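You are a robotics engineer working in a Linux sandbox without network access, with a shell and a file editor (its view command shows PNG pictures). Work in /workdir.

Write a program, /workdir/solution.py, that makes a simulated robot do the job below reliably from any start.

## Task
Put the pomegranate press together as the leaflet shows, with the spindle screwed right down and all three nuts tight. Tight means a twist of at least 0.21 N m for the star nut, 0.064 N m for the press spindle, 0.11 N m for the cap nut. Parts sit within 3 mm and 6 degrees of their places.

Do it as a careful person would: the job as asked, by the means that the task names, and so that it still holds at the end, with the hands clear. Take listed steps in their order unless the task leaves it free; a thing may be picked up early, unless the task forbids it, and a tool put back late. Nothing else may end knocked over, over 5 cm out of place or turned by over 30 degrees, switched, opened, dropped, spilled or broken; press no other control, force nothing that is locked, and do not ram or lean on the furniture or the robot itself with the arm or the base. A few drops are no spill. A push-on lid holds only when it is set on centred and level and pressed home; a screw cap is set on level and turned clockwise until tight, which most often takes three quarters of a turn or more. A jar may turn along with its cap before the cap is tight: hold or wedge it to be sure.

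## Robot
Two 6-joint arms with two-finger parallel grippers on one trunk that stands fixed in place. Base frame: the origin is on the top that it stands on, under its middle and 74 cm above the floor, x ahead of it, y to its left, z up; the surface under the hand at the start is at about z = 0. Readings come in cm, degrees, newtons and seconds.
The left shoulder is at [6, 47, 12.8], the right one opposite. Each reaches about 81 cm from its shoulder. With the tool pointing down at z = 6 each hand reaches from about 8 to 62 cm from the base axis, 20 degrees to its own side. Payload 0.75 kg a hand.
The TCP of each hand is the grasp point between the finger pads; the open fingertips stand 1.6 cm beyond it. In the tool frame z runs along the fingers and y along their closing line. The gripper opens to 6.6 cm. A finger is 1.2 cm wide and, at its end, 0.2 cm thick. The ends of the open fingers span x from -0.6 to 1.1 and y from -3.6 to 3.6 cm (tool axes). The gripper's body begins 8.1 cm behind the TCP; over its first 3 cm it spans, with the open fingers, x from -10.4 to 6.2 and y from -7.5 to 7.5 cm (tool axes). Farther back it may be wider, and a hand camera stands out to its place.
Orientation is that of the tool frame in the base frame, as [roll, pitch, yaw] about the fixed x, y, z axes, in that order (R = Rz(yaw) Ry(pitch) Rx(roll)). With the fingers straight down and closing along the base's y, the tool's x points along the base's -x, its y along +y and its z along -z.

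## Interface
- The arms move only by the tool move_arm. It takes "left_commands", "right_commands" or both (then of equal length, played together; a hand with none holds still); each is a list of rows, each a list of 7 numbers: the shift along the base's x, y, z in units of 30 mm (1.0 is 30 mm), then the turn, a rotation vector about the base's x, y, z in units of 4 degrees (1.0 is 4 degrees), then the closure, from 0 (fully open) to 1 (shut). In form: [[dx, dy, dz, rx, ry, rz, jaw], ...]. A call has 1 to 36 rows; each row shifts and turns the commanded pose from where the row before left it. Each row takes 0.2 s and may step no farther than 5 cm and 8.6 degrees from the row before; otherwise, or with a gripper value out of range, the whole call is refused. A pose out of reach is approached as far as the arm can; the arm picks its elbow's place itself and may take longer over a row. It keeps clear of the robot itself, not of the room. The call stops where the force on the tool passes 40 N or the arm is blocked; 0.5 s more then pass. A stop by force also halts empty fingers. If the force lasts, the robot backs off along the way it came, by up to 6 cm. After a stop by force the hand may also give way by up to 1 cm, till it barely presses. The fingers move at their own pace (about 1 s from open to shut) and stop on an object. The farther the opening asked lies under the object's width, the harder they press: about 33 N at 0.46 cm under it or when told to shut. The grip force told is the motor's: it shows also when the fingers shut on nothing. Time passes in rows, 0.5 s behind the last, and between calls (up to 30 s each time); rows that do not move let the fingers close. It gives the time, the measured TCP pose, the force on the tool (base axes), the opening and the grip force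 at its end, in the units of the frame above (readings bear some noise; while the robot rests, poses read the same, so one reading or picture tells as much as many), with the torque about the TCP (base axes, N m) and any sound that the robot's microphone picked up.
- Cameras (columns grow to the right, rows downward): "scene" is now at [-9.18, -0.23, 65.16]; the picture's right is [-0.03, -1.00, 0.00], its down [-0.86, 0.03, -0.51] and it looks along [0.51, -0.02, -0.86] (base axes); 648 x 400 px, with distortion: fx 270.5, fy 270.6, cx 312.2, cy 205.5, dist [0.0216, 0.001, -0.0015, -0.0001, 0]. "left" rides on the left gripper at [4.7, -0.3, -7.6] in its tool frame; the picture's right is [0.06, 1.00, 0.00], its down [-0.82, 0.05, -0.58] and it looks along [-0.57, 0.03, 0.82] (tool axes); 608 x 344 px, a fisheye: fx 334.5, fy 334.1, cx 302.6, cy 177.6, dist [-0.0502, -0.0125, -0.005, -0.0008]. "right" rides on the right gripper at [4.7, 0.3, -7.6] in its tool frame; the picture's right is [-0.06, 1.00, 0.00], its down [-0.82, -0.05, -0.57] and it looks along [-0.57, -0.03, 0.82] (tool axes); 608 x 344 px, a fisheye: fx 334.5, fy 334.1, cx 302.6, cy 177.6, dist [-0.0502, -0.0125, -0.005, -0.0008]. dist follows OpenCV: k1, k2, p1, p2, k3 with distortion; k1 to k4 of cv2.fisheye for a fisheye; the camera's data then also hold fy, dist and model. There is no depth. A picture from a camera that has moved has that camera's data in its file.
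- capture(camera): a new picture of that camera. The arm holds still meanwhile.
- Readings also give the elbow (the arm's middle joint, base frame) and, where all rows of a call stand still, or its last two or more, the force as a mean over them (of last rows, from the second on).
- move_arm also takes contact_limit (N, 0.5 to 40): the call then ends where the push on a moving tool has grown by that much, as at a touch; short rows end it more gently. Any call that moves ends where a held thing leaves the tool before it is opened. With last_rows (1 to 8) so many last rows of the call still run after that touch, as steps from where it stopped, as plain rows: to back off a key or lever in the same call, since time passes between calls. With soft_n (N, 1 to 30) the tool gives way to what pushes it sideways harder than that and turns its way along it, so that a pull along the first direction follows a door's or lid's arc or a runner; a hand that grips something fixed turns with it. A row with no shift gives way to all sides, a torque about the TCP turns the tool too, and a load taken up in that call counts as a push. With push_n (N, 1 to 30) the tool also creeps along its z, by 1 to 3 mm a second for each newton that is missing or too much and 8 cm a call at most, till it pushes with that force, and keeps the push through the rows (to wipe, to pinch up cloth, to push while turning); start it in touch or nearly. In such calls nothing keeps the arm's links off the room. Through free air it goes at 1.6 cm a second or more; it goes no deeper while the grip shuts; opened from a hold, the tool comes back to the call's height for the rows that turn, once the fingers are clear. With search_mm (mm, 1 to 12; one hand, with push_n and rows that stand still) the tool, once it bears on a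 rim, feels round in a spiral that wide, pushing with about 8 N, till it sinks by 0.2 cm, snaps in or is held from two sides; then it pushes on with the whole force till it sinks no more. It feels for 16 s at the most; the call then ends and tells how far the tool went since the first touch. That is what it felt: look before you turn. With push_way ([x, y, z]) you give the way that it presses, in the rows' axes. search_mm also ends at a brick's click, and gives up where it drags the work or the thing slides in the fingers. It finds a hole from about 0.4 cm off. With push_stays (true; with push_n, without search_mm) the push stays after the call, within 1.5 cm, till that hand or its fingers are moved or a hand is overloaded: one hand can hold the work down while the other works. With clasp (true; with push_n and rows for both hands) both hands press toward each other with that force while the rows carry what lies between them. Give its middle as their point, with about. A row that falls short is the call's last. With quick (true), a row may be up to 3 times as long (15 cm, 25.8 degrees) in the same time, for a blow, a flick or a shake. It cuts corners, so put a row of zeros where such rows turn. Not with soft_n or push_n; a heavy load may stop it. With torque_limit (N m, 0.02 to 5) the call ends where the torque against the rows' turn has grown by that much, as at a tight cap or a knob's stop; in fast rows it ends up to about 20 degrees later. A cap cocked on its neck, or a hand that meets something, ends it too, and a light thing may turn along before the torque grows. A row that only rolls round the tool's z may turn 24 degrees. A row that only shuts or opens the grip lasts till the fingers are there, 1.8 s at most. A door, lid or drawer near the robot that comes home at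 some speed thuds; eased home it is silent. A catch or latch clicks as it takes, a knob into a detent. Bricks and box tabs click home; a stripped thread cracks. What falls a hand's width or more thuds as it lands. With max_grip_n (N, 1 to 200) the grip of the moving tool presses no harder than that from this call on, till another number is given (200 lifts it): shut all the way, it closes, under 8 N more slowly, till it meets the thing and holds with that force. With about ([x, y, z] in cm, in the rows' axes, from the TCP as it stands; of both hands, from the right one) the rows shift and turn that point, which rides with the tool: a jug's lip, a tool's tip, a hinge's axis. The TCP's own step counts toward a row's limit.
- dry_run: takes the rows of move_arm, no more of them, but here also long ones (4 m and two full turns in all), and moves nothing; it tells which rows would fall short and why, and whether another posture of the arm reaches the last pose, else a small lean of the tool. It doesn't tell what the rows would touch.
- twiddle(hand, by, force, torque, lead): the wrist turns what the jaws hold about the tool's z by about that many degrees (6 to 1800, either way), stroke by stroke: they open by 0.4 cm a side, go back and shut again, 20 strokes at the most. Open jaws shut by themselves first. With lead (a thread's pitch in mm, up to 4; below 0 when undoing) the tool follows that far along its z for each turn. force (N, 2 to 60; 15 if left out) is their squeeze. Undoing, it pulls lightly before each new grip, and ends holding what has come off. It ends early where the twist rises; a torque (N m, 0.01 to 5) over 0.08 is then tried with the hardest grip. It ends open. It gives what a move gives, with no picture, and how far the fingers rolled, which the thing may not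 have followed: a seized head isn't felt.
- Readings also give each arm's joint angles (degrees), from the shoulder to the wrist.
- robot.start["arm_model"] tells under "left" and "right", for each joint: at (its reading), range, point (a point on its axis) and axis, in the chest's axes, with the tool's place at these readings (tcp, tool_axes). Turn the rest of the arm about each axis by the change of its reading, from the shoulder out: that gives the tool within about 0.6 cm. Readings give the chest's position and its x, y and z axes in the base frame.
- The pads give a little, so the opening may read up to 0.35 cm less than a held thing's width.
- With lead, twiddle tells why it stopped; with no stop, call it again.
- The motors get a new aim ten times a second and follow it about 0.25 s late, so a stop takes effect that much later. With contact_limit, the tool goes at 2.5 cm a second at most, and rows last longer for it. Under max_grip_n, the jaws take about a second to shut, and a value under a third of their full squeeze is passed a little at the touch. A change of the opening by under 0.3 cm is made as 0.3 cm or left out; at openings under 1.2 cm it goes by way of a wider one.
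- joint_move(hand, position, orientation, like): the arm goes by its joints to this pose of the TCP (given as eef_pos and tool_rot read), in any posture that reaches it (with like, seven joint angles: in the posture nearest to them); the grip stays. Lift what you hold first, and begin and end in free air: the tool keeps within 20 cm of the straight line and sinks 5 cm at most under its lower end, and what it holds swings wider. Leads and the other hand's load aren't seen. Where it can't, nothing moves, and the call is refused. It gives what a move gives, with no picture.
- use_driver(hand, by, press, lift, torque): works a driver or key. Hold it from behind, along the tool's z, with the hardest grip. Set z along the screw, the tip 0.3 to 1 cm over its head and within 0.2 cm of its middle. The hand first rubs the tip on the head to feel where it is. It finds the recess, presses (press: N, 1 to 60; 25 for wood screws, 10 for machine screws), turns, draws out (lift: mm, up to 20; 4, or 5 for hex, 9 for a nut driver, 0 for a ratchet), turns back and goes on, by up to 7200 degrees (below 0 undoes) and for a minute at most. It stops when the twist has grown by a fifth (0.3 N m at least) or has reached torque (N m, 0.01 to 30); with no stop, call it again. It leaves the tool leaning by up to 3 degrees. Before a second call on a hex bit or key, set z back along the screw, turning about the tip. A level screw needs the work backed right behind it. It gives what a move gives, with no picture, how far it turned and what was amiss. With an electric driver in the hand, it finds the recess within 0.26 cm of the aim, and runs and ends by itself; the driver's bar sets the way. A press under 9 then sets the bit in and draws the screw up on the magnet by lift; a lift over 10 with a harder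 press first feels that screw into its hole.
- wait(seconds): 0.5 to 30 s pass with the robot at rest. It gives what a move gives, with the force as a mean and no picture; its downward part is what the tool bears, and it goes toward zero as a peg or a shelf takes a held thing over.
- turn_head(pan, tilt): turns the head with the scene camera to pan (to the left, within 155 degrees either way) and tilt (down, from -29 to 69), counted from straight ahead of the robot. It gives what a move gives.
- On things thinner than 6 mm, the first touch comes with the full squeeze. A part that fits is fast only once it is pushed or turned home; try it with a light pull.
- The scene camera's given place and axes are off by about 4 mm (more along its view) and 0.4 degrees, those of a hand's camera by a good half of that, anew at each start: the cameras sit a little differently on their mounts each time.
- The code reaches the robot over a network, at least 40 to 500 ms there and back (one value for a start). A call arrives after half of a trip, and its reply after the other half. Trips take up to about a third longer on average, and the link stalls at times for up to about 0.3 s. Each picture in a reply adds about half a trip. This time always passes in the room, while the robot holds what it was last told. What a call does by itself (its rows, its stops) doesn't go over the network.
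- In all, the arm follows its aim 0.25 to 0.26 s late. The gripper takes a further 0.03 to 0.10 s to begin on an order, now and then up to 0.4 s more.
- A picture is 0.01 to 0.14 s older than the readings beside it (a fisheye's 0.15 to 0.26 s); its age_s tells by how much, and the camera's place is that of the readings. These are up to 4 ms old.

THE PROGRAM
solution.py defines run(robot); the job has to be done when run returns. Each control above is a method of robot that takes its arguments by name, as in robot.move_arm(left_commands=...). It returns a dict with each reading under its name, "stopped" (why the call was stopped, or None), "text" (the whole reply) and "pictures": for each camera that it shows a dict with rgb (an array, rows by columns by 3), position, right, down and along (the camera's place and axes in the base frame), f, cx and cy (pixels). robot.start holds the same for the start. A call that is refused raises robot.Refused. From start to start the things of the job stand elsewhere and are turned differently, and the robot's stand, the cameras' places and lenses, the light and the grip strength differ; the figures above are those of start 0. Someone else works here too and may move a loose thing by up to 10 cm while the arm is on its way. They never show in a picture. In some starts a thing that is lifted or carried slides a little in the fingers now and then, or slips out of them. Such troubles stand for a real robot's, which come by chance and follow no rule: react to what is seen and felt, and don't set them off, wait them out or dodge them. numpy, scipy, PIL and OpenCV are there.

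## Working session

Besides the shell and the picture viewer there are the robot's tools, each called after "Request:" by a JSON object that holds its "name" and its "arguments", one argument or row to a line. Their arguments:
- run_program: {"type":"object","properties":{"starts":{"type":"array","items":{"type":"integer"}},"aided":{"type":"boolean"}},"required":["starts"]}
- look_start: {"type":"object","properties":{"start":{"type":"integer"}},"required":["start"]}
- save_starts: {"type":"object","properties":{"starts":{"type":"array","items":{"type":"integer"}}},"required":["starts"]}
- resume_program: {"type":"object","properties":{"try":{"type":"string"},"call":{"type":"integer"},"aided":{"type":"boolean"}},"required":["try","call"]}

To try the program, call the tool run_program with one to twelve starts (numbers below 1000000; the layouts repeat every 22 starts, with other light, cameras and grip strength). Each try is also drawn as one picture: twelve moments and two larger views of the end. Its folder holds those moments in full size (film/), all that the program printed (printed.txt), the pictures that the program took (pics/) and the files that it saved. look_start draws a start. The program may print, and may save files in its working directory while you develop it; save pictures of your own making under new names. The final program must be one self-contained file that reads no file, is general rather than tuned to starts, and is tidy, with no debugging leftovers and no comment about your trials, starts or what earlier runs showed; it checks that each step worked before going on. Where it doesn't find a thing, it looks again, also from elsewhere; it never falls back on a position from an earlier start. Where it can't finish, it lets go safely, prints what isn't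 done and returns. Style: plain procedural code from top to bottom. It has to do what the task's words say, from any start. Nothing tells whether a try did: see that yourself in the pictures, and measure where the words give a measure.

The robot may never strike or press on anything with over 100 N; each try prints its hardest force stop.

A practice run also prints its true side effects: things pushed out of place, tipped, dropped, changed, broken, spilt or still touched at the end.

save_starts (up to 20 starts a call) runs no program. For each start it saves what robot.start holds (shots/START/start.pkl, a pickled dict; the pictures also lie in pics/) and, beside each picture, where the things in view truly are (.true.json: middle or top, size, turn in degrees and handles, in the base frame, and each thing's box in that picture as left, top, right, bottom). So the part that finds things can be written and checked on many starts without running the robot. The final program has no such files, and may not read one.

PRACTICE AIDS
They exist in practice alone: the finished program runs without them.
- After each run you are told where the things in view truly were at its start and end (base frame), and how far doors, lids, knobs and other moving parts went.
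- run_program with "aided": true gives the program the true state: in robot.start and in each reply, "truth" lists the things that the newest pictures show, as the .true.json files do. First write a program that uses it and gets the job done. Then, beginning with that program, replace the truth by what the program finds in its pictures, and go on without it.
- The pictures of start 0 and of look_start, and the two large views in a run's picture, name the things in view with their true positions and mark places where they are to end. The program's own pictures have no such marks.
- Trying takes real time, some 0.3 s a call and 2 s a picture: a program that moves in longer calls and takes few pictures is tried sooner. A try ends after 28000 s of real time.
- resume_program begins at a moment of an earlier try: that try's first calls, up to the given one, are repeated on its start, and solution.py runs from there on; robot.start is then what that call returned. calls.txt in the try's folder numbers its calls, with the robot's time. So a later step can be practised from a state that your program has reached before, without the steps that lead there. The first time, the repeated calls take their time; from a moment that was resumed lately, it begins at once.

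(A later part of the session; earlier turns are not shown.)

```bash
cd /workdir && cat src/j_take.py
```

```text
from i_find import *
# ---------------------------------------------------------------- how each part is held and where it goes


def part(width, pinch, grips, seats, entry, turn=15, force=200, opening=2.0, leans=(0, 10, 20, 30, 40, -10, -20),
         lift=1.5, slack=0.0):
    """width: across the fingers; pinch: the point between the pads that does the gripping; grips: (x, y, z, azimuth) on
    the part; seats: its places on the base; entry: the height at which it meets its guide; turn: its symmetry;
    slack: how far over its seat it is let go."""
    return Record(width=width, pinch=np.array(pinch, float), grips=grips, seats=seats, entry=entry, turn=turn,
                  force=force, opening=min(width + opening, FULL_GAP), leans=leans, lift=lift, slack=slack)


def on_rods(z):
    return [(x, 0, z) for x in RODS]


BESIDE_EARS = [(*xy, 1.2, bearing(xy) + side) for xy in circle(4.56, 12)[[1, 5, 7, 11]] for side in (-90, 90)]
SLANTS = (45, 55, 35, 65, 25, -45, -55, -35, -65)
PARTS = {
    "cup": part(4.72, (0.3, 0, 0.5), [(0, 0, 2.9, 0)], [(*CUP_RING, 1.4)], 1.7, force=12),
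    "catcher": part(5.42, (0.3, 0, 0.7), [(0, 0, 1.9, 0)], [(*CUP_RING, 3.65)], 5.4, force=12),
    "pan": part(0.24, (0.4, 0, 1.05), BESIDE_EARS, [(0, 0, 6.2)], ROD_TOP, turn=360, leans=(0, 10, -10, 20)),
    "disc": part(5.44, (0.4, 0, 1.25), [(0, 0, 0.65, 0)], [(0, 0, 6.62)], 7.5, force=20, leans=(0, 8, -8)),
    "basket": part(0.23, (0.3, 0, 0.5), [(0, 2.95, 4.6, 0), (0, -2.95, 4.6, 0)], [(0, 0, 6.62)], 7.85),
    "plunger": part(1.6, (0.3, 0, 0.5), [(0, 0, 5.0, 0)], [(0, 0, 7.82)], 12.15, force=20),
    "tube": part(1.6, (0.3, 0, 0.5), [(0, 0, 5.2, 0), (0, 0, 7.5, 0)], on_rods(6.62), ROD_TOP, lift=3.5),
    "bar": part(3.18, (0.3, 0, 0.7), [(x, 0, 1.3, 0) for x in (0, -3, 3)], [(0, 0, 15.72)], ROD_TOP, turn=180),
    "washer": part(1.6, (0.45, 0, 1.3), [(0, 0, 0.1, 0)], on_rods(17.5), ROD_TOP, opening=1.2, slack=0.6),
    "star": part(3.0, (0.2, 0, 0.9), [(0, 0, 1.15, 90)], on_rods(17.7), ROD_TOP, turn=60, force=20, opening=1.6,
                 leans=(0, 10, -10, 20), slack=0.9),
    "spindle": part(2.6, (0.3, 0, 0.9), [(0, 0, 5.0, 0)], [(0, 0, 13.8)], 17.5, opening=1.4, leans=SLANTS, lift=3.5,
                    slack=1.5),
    "grip": part(5.6, (0.3, 0, 1.25), [(0, 0, 0.65, 0)], [(0, 0, 19.8)], 22.0, turn=30, force=20, leans=(0, 8, -8)),
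    "cap": part(2.2, (0.3, 0, 1.15), [(0, 0, 0.85, 0)], [(0, 0, 21.0)], 22.0, leans=(0, 10, -10), slack=0.65),
    "loose washer": part(1.6, (0.45, 0, 1.3), [(0, 0, 0.55, 0)], on_rods(17.5), ROD_TOP, opening=1.2, leans=(0,),
                         slack=0.6),
    "lying tube": part(1.6, (0.3, 0, 1.15), [(0, 0, 5.2, 0)], on_rods(6.62), ROD_TOP, leans=SLANTS, lift=2.5),
}
BY_THE_SHAFT = part(1.13, (0.4, 0, 1.15), [(0, 0, z, 0) for z in (2.6, 1.9, 1.2)], [], 0, opening=1.0, lift=2.5)


def set_goal(thing):
    """Chooses how the part is to be held and where it goes, by how it stands now."""
    thing.lying = tilt_of(world(thing)) > 45 or thing.kind == "spindle"
    state = "lying " if thing.lying else "" if thing.racked else "loose "
    thing.spec = PARTS.get(state + thing.kind, PARTS[thing.kind])
    thing.seat = thing.spec.seats[thing.number]
    thing.depth = thing.spec.entry - thing.seat[2]
    thing.hover = thing.depth + (2.8 if is_keyed(thing) else 1.8)


# ---------------------------------------------------------------- taking parts up


def grasp_pose(spec, grip, lean):
    """The tool's pose in the part's axes."""
    return tool_pose(grip[:3], grip[3], lean) @ pose(-spec.pinch)


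def ease(arm, room, poses, floor=0.0):
    """How comfortable a set of tool poses is: below zero if one of them is blocked or out of reach."""
    if poses[0][2, 2] > -0.3 or apply(poses[0], room.hand[:, :3])[:, 2].min() < floor + 0.22:
        return -9.0
    angles = [motor_angles(arm, T) for T in poses]
    if not all(within_limits(q, 1.5) for q in angles):
        return -9.0
    slack = min(np.minimum(q - JOINT_LOW, JOINT_HIGH - q).min() for q in angles)
    gap = min(clearance(room, T) for T in poses)
    return gap + 0.1 if gap < 0.3 else min(gap, 1.5) + min(slack, 15) / 15 + 0.5 - max(abs(q[3]) for q in angles) / 180


def room_for(job, arm, thing, spec):
    """The surroundings of the open hand at a part. The fingers may reach into the pan once that is on the base.

    At a part that is hemmed in, they may come closer to its low neighbours."""
    pan = job.things["pan"]
    room = surroundings(job, arm, [thing] + [pan] * pan.done, spec.opening, load=False)
    room.posts[room.posts[:, 3] < 4, 2] -= thing.hemmed_in
    return room


def pick_choices(job, arm, thing, spec, grasp, place):
    """The tool's poses that take the part from this place with this grasp. Those that have failed count less."""
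    room, floor = room_for(job, arm, thing, spec), min(apply(place, thing.shape.corners)[:, 2].min(), 0)
    choices = []
    for turn in range(0, 360, spec.turn):
        T = place @ spin(turn) @ grasp
        failures = sum(norm(as_six(inv(T) @ failed) / (3, 3, 3, 25, 25, 40)) < 1 for failed in thing.failed)
        choices.append((ease(arm, room, [T, raised(T, 3), raised(T, 6)], floor) * 0.5 ** failures, T))
    return choices


def seat_choices(job, arm, thing, grasp):
    """The tool's poses that have the part on its seat with this grasp."""
    room = room_for(job, arm, thing, thing.spec)
    heights = np.linspace(1, thing.hover, 4)
    turns = range(0, 360, thing.spec.turn if is_keyed(thing) else 15)
    poses = [thing.holder.T @ pose(thing.seat) @ spin(turn) @ grasp for turn in turns]
    return [(ease(arm, room, [raised(T, h) for h in heights]), T) for T in poses]


def choose_grasp(job, arm, thing, place):
    """The tool's pose that takes the part from this place so that it can be put on its seat."""
    spec, choices = thing.spec, []
    for rank, lean in enumerate(spec.leans):
        for order, grip in enumerate(spec.grips):
            grasp = grasp_pose(spec, grip, lean)
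            score, T = best_of(pick_choices(job, arm, thing, spec, grasp, place))
            if score > 0:
                score = min(score, best_of(seat_choices(job, arm, thing, grasp))[0])
                choices.append((score * 0.9 ** rank * 0.99 ** order, T))
        if best_of(choices)[0] > 3 * 0.9 ** (rank + 1):
            break
    return best_of(choices)


def neighbours(job, thing):
    centre = world(thing)[:3, 3]
    return [other for other in job.things.values() if other is not thing and other.seen
            and norm(world(other)[:3, 3] - centre) < 25]


def examine(job, thing):
    """Finds out from two sides how a part that has fallen lies."""
    middle, others, views, found = middle_of(thing.shape, thing.T), neighbours(job, thing), [], []
    arm, rest = looking_arm(job, middle), LOOKS[thing.kind].rest
    for side in (-45, 45):
        bring_camera(job, arm, middle, 18, tool_pose(middle, bearing(middle - SHOULDER[arm.side]) + side))
        views.append(hand_view(job, arm))
    park(job, job.arms["left"])
    for view, second in (views, views[::-1]):
        for match, T in fallen_poses(view, thing, thing.T, others, 2.8)[:4]:
            found.append((np.sqrt(match * match_on_table(second, thing, T, others, 0.8)[0]), T))
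    match, T = best_of(found)
    print('  examined', round(match, 2), middle_of(thing.shape, T), round(tilt_of(T)), [(round(m, 2), round(tilt_of(U))) for m, U in found])  #DBG
    if match < 0.8 * LOOKS[thing.kind].sure:
        raise lose_sight(thing)
    standing = T @ inv(rest)
    thing.fallen, thing.measured = tilt_of(standing) > 4 or standing[2, 3] > 0.5, True
    thing.T = T if thing.fallen else flat(*standing[:2, 3], 0, yaw_of(standing)) @ rest


def check_perch(view, washer, others, radius, match):
    """A washer that has slid off its rib fits the picture clearly better on the rack's board or on the table."""
    fits = [match_on_table(view, washer, raised(washer.T, height - washer.T[2, 3]), others, radius)
            for height in (0, BOARD) if height < washer.T[2, 3] - 0.4]
    lower_match, T = best_of(fits)
    if lower_match > 1.2 * max(match, LOOKS["washer"].sure):
        washer.T, washer.measured, washer.racked = T, True, False
        raise Trouble(f"the {washer.name} lies lower than expected")


def measure_loose(job, arm, thing, radius, turns=(0,)):
    """Fits a loose part to a new picture; it counts as lost if it isn't there. Glare may hide its colour."""
    view, others = hand_view(job, arm), neighbours(job, thing)
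    match, T = match_on_table(view, thing, thing.T, others, radius, turns)
    if thing.kind == "washer" and radius > 1:
        check_perch(view, thing, others, radius, match)
    colour = colour_match(view, thing.kind, T, others, job.edge)
    print('  look', round(match, 2), round(colour, 2), (T - thing.T)[:3, 3], round(wrap(yaw_of(T) - yaw_of(thing.T))))  #DBG
    if match < (LOOKS[thing.kind].sure if radius > 1 else 0.12) or (match * colour < 0.03 and match < 0.45):
        raise lose_sight(thing)
    thing.T, thing.measured = T, True


def look_closely(job, arm, thing, T):
    """Measures the part from a pose like the one that is to take it."""
    set_gap(job, arm, FULL_GAP)
    if is_lying_spindle(thing):
        return measure_spindle(job, arm, thing)
    size = np.ptp(apply(thing.T, thing.shape.corners), axis=0).max()
    looking_down = T @ nod(max(0, 125 - tilt_of(T @ arm.mount)))
    bring_camera(job, arm, middle_of(thing.shape, thing.T), 13 + 0.5 * size, looking_down)
    if tilt_of(thing.T) > 20:
        turns = (-10, -5, 0, 5, 10, 173, 180, 187)
    else:
        turns = (0,) if thing.kind in ROUND else ANY_TURN.get(thing.kind, (-10, -5, 0, 5, 10))
    measure_loose(job, arm, thing, 2.8, turns)


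def no_hold(thing):
    thing.hemmed_in = min(thing.hemmed_in + 0.25, 1.0)
    return Trouble(f"there is no room to take the {thing.name}")


def take(job, arm, thing, spec, T):
    """Looks at the part, grips it with the tool at about this pose, and lifts it."""
    grasp = inv(thing.T) @ T
    look_closely(job, arm, thing, T)
    score, T = best_of([(score - 0.02 * norm(rotvec(other @ inv(T))), other)
                        for score, other in pick_choices(job, arm, thing, spec, grasp, thing.T) if score > -0.1])
    if T is None:
        raise no_hold(thing)
    thing.failed.append(T)
    grasp, before = inv(thing.T) @ T, thing.T
    set_gap(job, arm, spec.opening)
    top = apply(thing.T, thing.shape.corners)[:, 2].max()
    above = raised(T, max(top + 2.6 - T[2, 3], 2))
    approach(job, arm, above)
    settle(job, arm, above, tolerance=0.2)
    measure_loose(job, arm, thing, 0.8)
    T = raised(thing.T @ grasp, (before - thing.T)[2, 3] / 2)
    slide(job, arm, T, 0.5)
    settle(job, arm, T, spec.pinch, 0.12)
    measure_loose(job, arm, thing, 0.4)
    print('  at grasp', (inv(hand_pose(arm)) @ thing.T - inv(grasp))[:3, 3], miss(arm, T))  #DBG
    if norm(miss(arm, T, spec.pinch)[:3]) > 0.6:
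        raise Trouble(f"the hand does not get to the {thing.name}")
    if spec is PARTS["loose washer"]:
        slide(job, arm, raised(T, -0.55), 0.15, free=False)
    lift = thing.spec.entry + 1 - thing.T[2, 3] if is_over_seat(thing) and thing.T[2, 3] > 1 else spec.lift
    pinch(job, arm, thing, spec, grasp)
    thing.failed.pop()
    thing.not_at.clear()
    rise(job, arm, max(lift, spec.lift))


def close_on(job, arm, thing, spec, force):
    """Shuts the fingers, and makes sure that they have the part between them."""
    set_gap(job, arm, 0, force)
    if not max(spec.width - (0.6 if thing.kind == "star" else 0.37), 0.1) < arm.gap < spec.width + 0.35:
        set_gap(job, arm, spec.opening)
        raise Trouble(f"the fingers did not close on the {thing.name}")


def pinch(job, arm, thing, spec, grasp):
    """Takes hold of the part, which draws it into the middle between the fingers."""
    held = inv(hand_pose(arm)) @ world(thing)
    held[1, 3] -= apply(held @ grasp, spec.pinch)[1]
    close_on(job, arm, thing, spec, spec.force)
    print('  gap', arm.gap, job.reply[arm.side + '_finger_force'])  #DBG
    hold = frame(pose(spec.pinch) @ nod(bearing(held[[2, 0], 2])), parent=arm.hand)
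    thing.T, thing.parent = inv(hold.T) @ held, hold
    thing.racked = thing.measured = thing.fallen = False
    thing.hemmed_in = 0.0
    arm.load, arm.load_gap, thing.held_match = thing, arm.gap, 1.0
```

```bash
cd /workdir && cat src/g_move.py && cat src/c_arm.py
```

```text
from f_room import *
# ---------------------------------------------------------------- moving the arms

FULL_GAP = 6.6
JOINT_PLAY = np.array([0.1, 1.0, 0.4, 0.13, 0.18, 0.16])
BEARS_WEIGHT = np.array([0, 1, 1, 0, 0, 0])
MISS_WEIGHTS = np.array([1, 1, 0.3, 0.02, 0.02, 0.1])


class Trouble(Exception):
    """A step did not work; the job goes on by trying it afresh."""


def new_arm(start, side):
    T = read_pose(start, side)
    return Record(side=side, q=inverse(side, T, np.inf), hand=frame(T), aim=T, aim_known=False,
                  jaw=0.0, gap=start[side + "_finger_gap"], load=None, load_gap=0.0,
                  errors=np.zeros(12), mount=inv(T) @ camera_pose(start["pictures"][side]), calibrated=False,
                  sag=np.array([0, 0.8, 0.3, 0, 0, 0]), play=JOINT_PLAY.copy())


def is_keyed(thing):
    return thing.kind in ("pan", "bar")


def may_lie_askew(thing):
    return thing.kind not in ("spindle", "washer")


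def turn_on_seat(thing):
    turn = yaw_of(inv(thing.holder.T) @ world(thing))
    return round(turn / thing.spec.turn) * thing.spec.turn if is_keyed(thing) else turn


def is_over_seat(thing):
    return norm((inv(thing.holder.T) @ world(thing))[:2, 3] - thing.seat[:2]) < 0.8


def put_on_seat(thing):
    thing.T, thing.parent = raised(flat(*thing.seat, turn_on_seat(thing)), thing.spec.slack), thing.holder


def command(job, name, **arguments):
    """Calls the robot and takes over its readings."""
    try:
        job.reply = getattr(job.robot, name)(**arguments)
    except job.robot.Refused as refusal:
        raise Trouble(f"{name} was refused: {refusal}")
    for side, arm in job.arms.items():
        arm.q = inverse(side, read_pose(job.reply, side), np.inf)
        arm.gap = job.reply[side + "_finger_gap"]
        arm.hand.T = hand_pose(arm)
    for arm in job.arms.values():
        if arm.load is not None and (arm.gap < 0.5 * arm.load_gap or "left the tool" in (job.reply["stopped"] or "")):
            raise lose_load(arm)
    return job.reply


def lose_load(arm):
    """A part that slips out over its seat is looked for there first."""
    thing, arm.load = arm.load, None
    if is_over_seat(thing):
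        put_on_seat(thing)
    else:
        thing.T, thing.parent, thing.seen = flat(*world(thing)[:2, 3]), None, False
        thing.fallen = may_lie_askew(thing)
    lose_aim(arm)
    return Trouble(f"the {thing.name} slipped out of the fingers")


def lose_aim(arm):
    """The robot has chosen its commanded pose itself; it lies near the pose that was reached."""
    arm.aim, arm.aim_known = forward(arm.side, arm.q - np.maximum(arm.sag - arm.play, 0) * BEARS_WEIGHT), False


def regain_aim(job, arm):
    """Gives the arm a known commanded pose again, with its elbow clearly bent upward. Only in free air."""
    bend = max(20 - arm.q[2], 0) * np.array([0, -0.5, 1, 0, -0.5, 0])
    q = np.clip(arm.q + bend - arm.sag * BEARS_WEIGHT, JOINT_LOW, JOINT_HIGH)
    aim, like = forward(arm.side, q), np.array(job.reply[arm.side + "_joint angles"], float)
    angles, like[[1, 3, 5]] = Rotation.from_matrix(aim[:3, :3]).as_euler("xyz", degrees=True), q[[1, 2, 4]]
    try:
        command(job, "joint_move", hand=arm.side, position=aim[:3, 3].tolist(), orientation=angles.tolist(),
                like=like.tolist())
    except Trouble:
        return
    arm.aim, arm.aim_known, arm.sag = aim, True, arm.sag * BEARS_WEIGHT


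def play(job, arm, rows, **options):
    """False if the robot stopped or fell short."""
    for k in range(0, len(rows), 36):
        reply = command(job, "move_arm", **{arm.side + "_commands": rows[k:k + 36]}, **options)
        if reply["stopped"] or "short" in reply["text"]:
            lose_aim(arm)
            return False
    return True


def send(job, arm, poses, **options):
    """Plays these commanded poses."""
    rows = []
    for T in poses:
        shift, turn = (T - arm.aim)[:3, 3], rotvec(T @ inv(arm.aim))
        parts = int(max(norm(shift) / 4.8, norm(turn) / 8.3)) + 1
        rows += [[*map(float, np.r_[shift / 3, turn / 4] / parts), float(arm.jaw)]] * parts
        arm.aim = T
    return play(job, arm, rows, **options)


def roll(job, arm, degrees, **options):
    """Turns the tool about its own axis. Above zero screws in."""
    count = int(abs(degrees) / (23 if arm.aim_known else 8.3)) + 1
    row = [0.0, 0.0, 0.0, *map(float, arm.aim[:3, 2] * degrees / count / 4), float(arm.jaw)]
    arm.aim = arm.aim @ spin(degrees)
    return play(job, arm, [row] * count, **options)


def follow(job, arm, path, free=True, **options):
    """Drives through the motor angles, aiming beyond them by what each joint's friction holds back."""
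    ways = [np.zeros(6)]
    for step in np.diff([arm.q] + path, axis=0):
        ways.append(np.clip(ways[-1] + step / 0.04, -1, 1))
    aims = [q - arm.sag + way * arm.play for q, way in zip([arm.q] + path, [ways[1], *ways[1:]])]
    aims += [aims[-1]] * 2 + [path[-1] - arm.sag] * free
    done = send(job, arm, [forward(arm.side, q) for q in aims], **options)
    if done and free:
        surprise = (arm.q - path[-1]) * (np.abs(ways[-1]) == 1)
        arm.sag += surprise * np.maximum(0.6 * BEARS_WEIGHT, 0.1 if arm.aim_known else 0.5)
        arm.play -= surprise * ways[-1] * (0.05 + 0.15 * BEARS_WEIGHT)
        arm.play = np.clip(arm.play, 0.4 * JOINT_PLAY, 2.5 * JOINT_PLAY)
    return done


def relax(job, arm):
    """Aims at the middle of the joints' play, so that the arm neither presses nor creeps."""
    send(job, arm, [forward(arm.side, arm.q - arm.sag)])


def miss(arm, goal, point=(0, 0, 0), q=None):
    now = true_pose(arm, arm.q if q is None else q)
    return np.r_[apply(goal, point) - apply(now, point), rotvec(goal @ inv(now))]


def fine_step(arm, goal, point):
    """The turns of the shoulder and the wrist that bring a point of the tool to its place nearby.

    The friction of the waist and the elbow would throw the point sideways, so they rest."""
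    fine, step = [1, 3, 4, 5], np.zeros(6)
    for _ in range(2):
        error = miss(arm, goal, point, arm.q + step)
        J = np.array([error - miss(arm, goal, point, arm.q + step + np.eye(6)[j] * 0.1) for j in fine]) / 0.1
        step[fine] += np.linalg.lstsq(J.T * MISS_WEIGHTS[:, None], error * MISS_WEIGHTS, rcond=0.02)[0]
    return step


def settle(job, arm, goal, point=(0, 0, 0), tolerance=0.05):
    """Brings a point of the tool to its place."""
    for attempt in range(7):
        error = miss(arm, goal, point)
        if norm(error * MISS_WEIGHTS) < tolerance * max(1, 0.35 * attempt):
            return True
        if norm(error[:2]) > 0.3 or abs(error[2]) > 0.6 or norm(error[3:5]) > 0.8:
            q = motor_angles(arm, goal)
        else:
            step = fine_step(arm, goal, point)
            q = arm.q + np.clip(step, -1, 1) * (np.abs(step) > (0, 0.1, 0, 0.05, 0.05, 0.15))
        if q is None or not follow(job, arm, [q]):
            break
    return False


def slide(job, arm, goal, step=1.0, **options):
    """A straight move of the tool."""
    path = line_path(arm, hand_pose(arm), goal, step)
    if path is None:
        raise Trouble("a straight move is out of reach")
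    return follow(job, arm, path, **options)


def travel(job, arm, goal):
    """A move through free air, round whatever is in the way."""
    for _ in range(3):
        room = surroundings(job, arm)
        drifted = not arm.aim_known or norm(arm.sag * (1 - BEARS_WEIGHT)) > 0.3
        if drifted and clearance(room, hand_pose(arm)) > 2.0:
            regain_aim(job, arm)
        margins = (1.8, 0.9) if arm.calibrated else (3.5, 2.5)
        path = plan(arm, room, goal, margins[0]) or plan(arm, room, goal, margins[1])
        if path is None:
            break
        if follow(job, arm, path):
            return
    raise Trouble("no free way to a pose")


def approach(job, arm, goal):
    """A straight move where that is free, else one round what is in the way."""
    room, path = surroundings(job, arm), line_path(arm, hand_pose(arm), goal)
    if path is not None and all(clearance(room, true_pose(arm, q)) > 0.4 for q in path):
        follow(job, arm, path)
    else:
        travel(job, arm, goal)


def rise(job, arm, height):
    """Lifts the tool straight up, as far as it reaches."""
    goal = raised(hand_pose(arm), height)
    while line_path(arm, hand_pose(arm), goal) is None and miss(arm, goal)[2] > 0.5:
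        goal = raised(goal, -0.3)
    for _ in range(3):
        slide(job, arm, goal, 0.6)
        if miss(arm, goal)[2] < 0.4:
            break


def park(job, arm):
    sign = np.sign(SHOULDER[arm.side][1])
    goal = tool_pose((27, 54 * sign, 27), 18 * sign)
    if norm(miss(arm, goal)[:3]) > 3:
        travel(job, arm, goal)


def set_gap(job, arm, gap, force=200):
    if gap == FULL_GAP and arm.jaw == 0:
        return
    arm.jaw = float(np.clip(1 - gap / FULL_GAP, 0, 1))
    for _ in range(4):
        before = arm.gap
        send(job, arm, [arm.aim] * 2, max_grip_n=force)
        if abs(arm.gap - gap) < 0.12 or abs(arm.gap - before) < 0.03:
            break
from a_geo import *
# ---------------------------------------------------------------- arm geometry

UPPER_ARM, FOREARM, WRIST_TO_TCP, CRANK = 30.594, 30.0, 19.97, 11.25
SHOULDER = {"left": np.array([6.0, 47.0, 12.8]), "right": np.array([6.0, -47.0, 12.8])}
JOINT_LOW = np.array([-165.0, -98, 5, -120, 6, -170])
JOINT_HIGH = np.array([165.0, 66, 172, 120, 123.5, 170])
JOINT_MIDDLE = np.array([0.0, 0, 90, 0, 85, 0])


def nod(degrees):
    c, s = np.cos(np.radians(degrees)), np.sin(np.radians(degrees))
    return np.array([[c, 0, s, 0], [0, 1, 0, 0], [-s, 0, c, 0], [0, 0, 0, 1.0]])


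def arm_links(side, q):
    """Frames of the upper arm, the forearm and the tool."""
    upper = pose(SHOULDER[side]) @ spin(q[0]) @ nod(q[1] + CRANK)
    fore = upper @ pose(UP * UPPER_ARM) @ nod(q[2] - CRANK)
    return upper, fore, fore @ pose(UP * FOREARM) @ spin(q[3]) @ nod(q[4]) @ spin(q[5]) @ pose(UP * WRIST_TO_TCP)


def forward(side, q):
    return arm_links(side, q)[2]


def inverse(side, T, stretch=1.0):
    """Joint angles with the elbow up, or None where the wrist does not reach."""
    wrist = T[:3, 3] - T[:3, 2] * WRIST_TO_TCP - SHOULDER[side]
    cosine = (wrist @ wrist - UPPER_ARM ** 2 - FOREARM ** 2) / (2 * UPPER_ARM * FOREARM)
    if abs(cosine) > stretch:
        return None
    bend = np.arccos(np.clip(cosine, -1, 1))
    rise = np.arctan2(norm(wrist[:2]), wrist[2]) - np.arctan2(FOREARM * np.sin(bend), UPPER_ARM + FOREARM * cosine)
    waist, rise, bend = bearing(wrist), np.degrees(rise), np.degrees(bend)
    M = (spin(waist) @ nod(rise + bend)).T @ T
    return np.array([waist, rise - CRANK, bend + CRANK, bearing(M[:2, 2]), tilt_of(M), bearing((-M[2, 0], M[2, 1]))])


def within_limits(q, margin=0.0):
    return q is not None and bool(np.all(q > JOINT_LOW + margin) and np.all(q < JOINT_HIGH - margin))


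def true_pose(arm, q):
    """Where the tool really is at these motor angles."""
    return forward(arm.side, q + arm.errors[:6] + arm.errors[6:] * (q - JOINT_MIDDLE) / 100)


def hand_pose(arm):
    return true_pose(arm, arm.q)


def motor_angles(arm, T):
    q = inverse(arm.side, T)
    if q is None:
        return None
    return JOINT_MIDDLE + (q - arm.errors[:6] - JOINT_MIDDLE) / (1 + arm.errors[6:] / 100)


def tool_pose(point, azimuth, lean=0.0):
    """Fingers down, camera facing the azimuth; a lean swings the fingertips that way."""
    return flat(*point, azimuth) @ nod(180 - lean)


def read_pose(reply, side):
    turn = Rotation.from_euler("xyz", reply[side + "_tool_rot"], degrees=True)
    return pose(reply[side + "_eef_pos"], turn.as_matrix())
```

```bash
cd /workdir && cat src/m_run.py && cat src/l_move.py
```

```text
from l_move import *
# ---------------------------------------------------------------- the job

STEPS = ["cup", "catcher", "pan", "disc", "basket", "plunger", "tube 1", "tube 2", "bar", "washer 1", "washer 2",
         "star 1", "star 2", "spindle", "grip", "cap"]


def new_thing(name, holder):
    kind = name.split()[0]
    thing = frame(flat(100, 0), shape=SHAPES[kind])
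    vars(thing).update(name=name, kind=kind, number=int(name.endswith("2")), holder=holder, seen=False, measured=False,
                       racked=kind in ("tube", "washer"), fallen=False, hemmed_in=0.0, not_at=[], failed=[], done=False)
    return thing


def new_job(robot):
    base = new_thing("base", None)
    things = {"base": base, **{name: new_thing(name, base) for name in ["leaflet", "rack"] + STEPS}}
    return Record(robot=robot, reply=robot.start, arms={side: new_arm(robot.start, side) for side in SHOULDER},
                  things=things, clutter=[(35, 0, 70, ROD_TOP)], head_shift=np.zeros(3), edge=0.0, wall=66.0)


def look_round(job):
    """Takes both arms out of the way and finds what is on the table."""
    for arm in job.arms.values():
        park(job, arm)
    for pan in (-30, 20, 0):
        if pan == 0 or not all(job.things[kind].seen for kind in LARGE):
            survey(job, head_view(job, pan))
    print('  survey', job.scores, [name for name, thing in job.things.items() if not thing.seen])  #DBG


def align_head(job, first):
    """Corrects the head's camera, which saw the base at this pose, by the arm's measure of it. Gives a new view."""
    base = job.things["base"]
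    park(job, job.arms["right"])
    view, measured, base.T = head_view(job), base.T, first
    follow_base(job, view, 11, range(-24, 25, 6))
    print('  head again', (base.T - first)[:2, 3], (measured - base.T)[:2, 3])  #DBG
    if norm((base.T - first)[:2, 3]) > 1:
        raise Trouble("the base has been moved")
    shift, base.T = (measured - base.T)[:3, 3] * (1, 1, 0), measured
    job.head_shift += shift
    for other in [view.camera] + [thing for thing in job.things.values() if thing is not base and thing.seen]:
        other.T = shifted(other.T, shift)
    return view


def get_ready(job):
    """Finds everything, and calibrates the right arm and the head's camera on the base."""
    base, right = job.things["base"], job.arms["right"]
    for arm in job.arms.values():
        if not arm.aim_known:
            regain_aim(job, arm)
        park(job, arm)
    survey(job, head_view(job))
    if not all(job.things[kind].seen for kind in ("base", "leaflet", "rack")):
        look_round(job)
    if not base.seen:
        raise Trouble("the base is not to be seen")
    print('  survey', job.scores, [name for name, thing in job.things.items() if not thing.seen])  #DBG
    calibrate_mount(job, right)
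    first = base.T
    calibrate_arm(job, right, base, 7)
    view = align_head(job, first)
    sweep(job, [job.things[name] for name in STEPS], 5)
    park(job, job.arms["left"])
    map_clutter(job, view)


def find(job, thing):
    """Looks for a part that has not been seen yet, or was not where it had been."""
    if thing.kind != "spindle":
        look_round(job)
    sweep(job, [thing], 28)
    if not thing.seen:
        thing.not_at.clear()
        raise Trouble(f"the {thing.name} is not to be found")
    look_round(job)


def move_aside(job, thing, score):
    """Takes the part to a place on the table where the right hand gets a better hold of it, if there is one."""
    right, left = job.arms["right"], job.arms["left"]
    park(job, right)
    giver = left if thing.T[1, 3] > -10 else right
    if not giver.calibrated:
        calibrate_mount(job, giver)
        base, place = thing.holder, thing.holder.T
        plain = not (thing.lying or thing.fallen or thing.kind == "washer") and thing.T[2, 3] < 0.5
        calibrate_arm(job, giver, thing if plain else base, 5)
        base.T = place
    holds = [thing.spec] + [BY_THE_SHAFT] * (thing.kind == "spindle")
    better, way = best_of([choose_handover(job, giver, thing, spec) for spec in holds])
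    print('  handover', giver.side, round(better, 2), way and (way[0].width, way[2][:2, 3]))  #DBG
    if better > max(score, 0):
        spec, T, place = way
        take(job, giver, thing, spec, T)
        set_down(job, giver, place)
        set_goal(thing)
        park(job, left)


def fetch(job, arm, thing):
    """Gets the part into the hand, so that it can be put on its seat."""
    if not thing.seen:
        find(job, thing)
    if thing.fallen:
        examine(job, thing)
    set_goal(thing)
    job.clutter = [post for post in job.clutter if norm(post[:2] - middle_of(thing.shape, thing.T)[:2]) > 5]
    score, T = choose_grasp(job, arm, thing, thing.T)
    print('  grasp', round(score, 2))  #DBG
    if score < 0.6:
        move_aside(job, thing, score)
        score, T = choose_grasp(job, arm, thing, thing.T)
    if score <= 0:
        raise no_hold(thing)
    take(job, arm, thing, thing.spec, T)


def take_off(job, arm, thing):
    """Takes a part that is in the way off the base again, and stands it on the table."""
    thing.T, thing.parent, thing.measured, thing.done = world(thing), None, True, False
    fetch(job, arm, thing)
    free_hands(job)


def fit_part(job, thing):
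    """Goes on with a part from wherever it is now: on the table or on its seat."""
    arm, catcher, pan = job.arms["right"], job.things["catcher"], job.things["pan"]
    draw_base_near(job, arm)
    if is_loose(thing):
        if thing is catcher and pan.seen and world(pan)[2, 3] > 3:
            take_off(job, arm, pan)
        fetch(job, arm, thing)
        put_on(job, arm)
    check_seated(job, arm, thing)
    if thing is pan and catcher.done:
        check_seated(job, arm, catcher)
    if thing.kind in THREADS:
        screw_down(job, arm, thing)
    thing.done = True


def free_hands(job):
    """Stands whatever is still held on the table, and takes the hands away."""
    for arm in job.arms.values():
        if arm.load is not None:
            put_aside(job, arm)
        elif arm.jaw == 1:
            set_gap(job, arm, min(arm.gap + 1.2, FULL_GAP))
        if clearance(surroundings(job, arm), hand_pose(arm)) < 0.5:
            rise(job, arm, 3.5)
        park(job, arm)


def keep_trying(job, step, *arguments):
    """Does a step, and after trouble begins it afresh. False if it does not work."""
    for attempt in range(10):
        try:
            if attempt:
                free_hands(job)
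                look_round(job)
            step(job, *arguments)
            return True
        except Trouble as trouble:
            print(f"Trouble: {trouble}.")
            debug_trouble(job, *arguments)  #DBG
    return False


def left_over(job):
    return [name for name in STEPS if not job.things[name].done]


def run(robot):
    job = new_job(robot)
    if keep_trying(job, get_ready):
        mark(job, 'ready')  #DBG
        for _ in range(len(STEPS) + 6):
            step = left_over(job)[:1]  #DBG
            if not left_over(job) or not keep_trying(job, fit_part, job.things[left_over(job)[0]]):
                break
            mark(job, step[0])  #DBG
    keep_trying(job, free_hands)
    print("Not fitted: " + ", ".join(left_over(job)) + "." if left_over(job) else "The press is put together.")
from k_put import *
# ---------------------------------------------------------------- moving things on the table


def free_places(job, things, places, margin):
    """Those of the places (moves of the things) that keep this far from all else, with the room that is left."""
    others = [other for other in job.things.values() if other.seen and not any(other is thing for thing in things)
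              and not any(other is arm.load for arm in job.arms.values())]
    posts = np.array(ROBOT_POSTS + job.clutter + [post for other in others for post in posts_of(other)])
    own = np.array([post for thing in things for post in posts_of(thing)])
    found = []
    for move in places:
        xy = apply(move, own[:, :3] * (1, 1, 0))[:, :2]
        gap = (norm(xy[:, None] - posts[:, :2]) - posts[:, 2] - own[:, 2:3]).min()
        gap = min(gap, (xy[:, 1] - own[:, 2]).min() - job.edge)
        if gap > margin:
            found.append((gap, move))
    return found


def strain(T, arms):
    """How far a place is from the distance at which each of these arms works best."""
    return max(abs(norm((T[:3, 3] - SHOULDER[arm.side])[:2]) - 36) - 3 * (arm.side == "left") for arm in arms)


def table_places(job, thing, arms):
    """Free places on the table for the part, those that suit these arms best first."""
    rest = LOOKS[thing.kind].rest if thing.lying else np.eye(4)
    model = frame(rest, shape=thing.shape)
    turns = range(0, 360, 30) if tilt_of(rest) > 45 or is_keyed(thing) else (0,)
    moves = [flat(x, y, 0, turn) for x in np.arange(10, 46, 1.5) for y in np.arange(-48, 19, 1.5) for turn in turns]
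    thing.seen = False
    places = free_places(job, [model], [move for move in moves if strain(move, arms) < 30], 1.0)
    thing.seen = True
    places.sort(key=lambda place: strain(place[1], arms) - 2.5 * min(place[0], 4))
    places = [move @ rest for _, move in places]
    return places[:12] + places[12:300:7]


def put_grasp(thing, grasp):
    """A washer is let go with the fingertips on the table, however it sits between them."""
    spec = PARTS["loose washer"]
    return grasp_pose(spec, spec.grips[0], 0) if thing.kind == "washer" else grasp


def put_choice(job, arm, thing, grasp, place):
    """The best way to stand the part at a place with this grasp: (ease, the part's pose)."""
    room, grasp = surroundings(job, arm, [thing], thing.spec.opening, load=False), put_grasp(thing, grasp)
    poses = [place @ spin(turn) for turn in range(0, 360, 360 if is_keyed(thing) else 15 if thing.lying else 30)]
    floor = -0.5 if arm.load is thing else 0.0
    return best_of([(ease(arm, room, [raised(T @ grasp, h) for h in (0, 3, 7)], floor), T) for T in poses])


def can_carry(job, arm, thing, grasp, place):
    """Whether the arm, with the part in this grasp, has a free way to just over the place."""
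    room = surroundings(job, arm, [thing], thing.spec.width, load=False)
    room.hand = np.r_[room.hand, load_balls(thing, inv(grasp))]
    return plan(arm, room, raised(place @ put_grasp(thing, grasp), 4), 1.2) is not None


def leans_to_move(thing):
    """Leans of the tool against the part's axis. One that has tipped over is taken so that it can be stood up."""
    if thing.lying and tilt_of(LOOKS[thing.kind].rest) > 45:
        return 90, -90, 70, -70, 110, -110, 130, -130, 50, -50
    if tilt_of(thing.T) > 25:
        return [sign * (tilt_of(thing.T) / 2 + more) for more in (0, 6, -6, 14, -14) for sign in (1, -1)]
    return 0, 10, 20, -10, 30, -20, 40, -30


def choose_handover(job, giver, thing, spec):
    """A pose for the giver to take the part, and a place on the table from which the right arm can put it on."""
    taker, leans = job.arms["right"], leans_to_move(thing)
    picks = [(*best_of(pick_choices(job, giver, thing, spec, grasp_pose(spec, grip, lean), thing.T)), rank)
             for rank, lean in enumerate(leans) for grip in spec.grips]
    picks = sorted([(score * 0.9 ** rank, T) for score, T, rank in picks if score > 0], key=lambda pick: -pick[0])[:12]
    choices = []
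    for place in table_places(job, thing, [giver, taker]) if picks else []:
        ways = [(min(score, put), T, there) for score, T in picks
                for put, there in [put_choice(job, giver, thing, inv(thing.T) @ T, place)]]
        score, T, there = best_of(ways)
        if score > 0:
            score = min(score, choose_grasp(job, taker, thing, there)[0])
            better = score > max(best_of(choices)[0], 0) and can_carry(job, giver, thing, inv(thing.T) @ T, there)
            choices.append((score if better else -9, (spec, T, there)))
            if best_of(choices)[0] > 2.2 - 0.05 * len(choices):
                break
    return best_of(choices)


def put_pose(arm, place):
    return place @ put_grasp(arm.load, inv(in_hand(arm)))


def set_down(job, arm, place):
    """Stands the held part on the table at this pose and lets go of it."""
    thing = arm.load
    travel(job, arm, raised(put_pose(arm, place), 4))
    measure_held(arm, hand_view(job, arm), True)
    goal = put_pose(arm, place)
    settle(job, arm, raised(goal, 1.2), tolerance=0.3)
    slide(job, arm, raised(goal, -0.35), 0.3, free=False)
    relax(job, arm)
    thing.T, thing.parent, arm.load = shifted(place, (world(thing) - place)[:3, 3] * (1, 1, 0)), None, None
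    set_gap(job, arm, thing.spec.opening)
    rise(job, arm, 3)


def put_aside(job, arm):
    """Puts the held part down on some free place: as it should stand if that can be done, else as it is held."""
    rise(job, arm, 3)
    thing, grasp = arm.load, inv(in_hand(arm))
    places = table_places(job, thing, [arm])
    for place in places + [resting(thing.shape, world(thing), place[:2, 3]) for place in places]:
        score, place = put_choice(job, arm, thing, grasp, place)
        if score > 1 and can_carry(job, arm, thing, grasp, place):
            return set_down(job, arm, place)
    raise Trouble(f"there is no place to put the {thing.name} down")


def base_strain(T):
    """By how much a base at T is too far off for the right arm to screw its parts on."""
    away = norm(apply(T, [(RODS[0], 0, 0), (RODS[1], 0, 0), (0, 0, 0)])[:, :2] - SHOULDER["right"][:2])
    return (away - (51.5, 51.5, 48.5)).max()


def towed(T, rod, pull):
    """The pose of a base at T once it is drawn by a rod. It swings round behind that rod like a trailer."""
    for step in [pull / 6] * 6:
        hitch = apply(T, (rod, 0, 0))
        lever = hitch - apply(T, (0, -2.5, 0))
        turn = np.degrees(np.cross(lever, step)[2] / (lever @ lever + 56)) if rod else 0
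        T = pose(hitch + step) @ spin(turn) @ pose(-hitch) @ T
    return T


def drag_grasps(job):
    """The opening and, for each rod, the holds that slide the base. The bar, once it is on, counts as rod 0."""
    if is_loose(job.things["bar"]):
        ways = list(itertools.product(((9.5, 35), (9.5, -35), (11, 20), (13, 0)), range(0, 360, 15)))
        return 3.2, {rod: [grasp_pose(PARTS["tube"], (rod, 0, z, azimuth), lean) for (z, lean), azimuth in ways]
                     for rod in RODS}
    ways = itertools.product((0, -3.9, 3.9), (0, 180), (0, 15, -15, 30, -30))
    return 5.2, {0: [grasp_pose(PARTS["bar"], (x, 0, 17.0, azimuth), lean) for x, azimuth, lean in ways]}


def clear_above(T):
    return raised(T, max(22 - T[2, 3], 6))


def choose_drag(job, arm):
    """An opening, a rod, a pose for the tool on it, and a pull that brings the base within easy reach; or None."""
    base, drags = job.things["base"], []
    opening, grasps = drag_grasps(job)
    for rod, pull in itertools.product(grasps, lattice((-14, 6), (-14, 6), (0, 0), 1)):
        goal = towed(base.T, rod, pull)
        if base_strain(goal) < 0:
            for gap, move in free_places(job, with_parts(job, base), [goal @ inv(base.T)], 0.3):
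                cost = norm((goal - base.T)[:3, 3]) + abs(yaw_of(move)) / 6 + 4 * max(base_strain(goal), -1)
                drags.append((cost - min(gap, 2.5), rod, pull, move))
    room = surroundings(job, arm, [job.things["bar"]] * (0 in grasps), opening)
    far = surroundings(job, arm, with_parts(job, base), opening)
    for _, rod, pull, move in sorted(drags, key=lambda drag: drag[0])[:25]:
        choices = []
        for T in base.T @ grasps[rod]:
            score, end = ease(arm, room, [T, raised(T, 4), clear_above(T)]), shifted(T, pull)
            if score > 0 and ease(arm, far, [end]) > 0 and clearance(room, inv(move) @ end) > 0.3:
                choices.append((score + abs(T[:3, 1] @ unit(pull)) - 0.2 * T[2, 3], T))
        if choices:
            return opening, rod, best_of(choices)[1], pull
    return None


def draw_base_near(job, arm):
    """Slides the base nearer if it stands too far off and there is room for that."""
    base = job.things["base"]
    for _ in range(3):
        drag = base_strain(base.T) > 0 and choose_drag(job, arm)
        if not drag:
            return
        opening, rod, T, pull = drag
        grasp = inv(base.T) @ T
        set_gap(job, arm, opening)
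        travel(job, arm, clear_above(T))
        if measure_base(job, arm, hand_view(job, arm), 0.7) < POOR_MATCH:
            raise Trouble("the base is not where it was seen")
        T = base.T @ grasp
        slide(job, arm, T, 0.6)
        settle(job, arm, T, tolerance=0.15)
        set_gap(job, arm, 0)
        slide(job, arm, shifted(T, pull + 0.5 * unit(pull)), 0.2)
        relax(job, arm)
        print('  dragged', rod, pull, as_six(base.T)[[0, 1, 5]], end=' ')  #DBG
        base.T = towed(base.T, rod, (hand_pose(arm) - T)[:3, 3] * (1, 1, 0))
        set_gap(job, arm, opening)
        rise(job, arm, (clear_above(T) - T)[2, 3])
        print(as_six(base.T)[[0, 1, 5]], end=' ')  #DBG
        match = follow_base(job, hand_view(job, arm), 2.5, range(-20, 21, 4))
        print(round(match, 2), as_six(base.T)[[0, 1, 5]], base_strain(base.T))  #DBG
        if match < 0.25:
            raise Trouble("the base is not where it was drawn")
```

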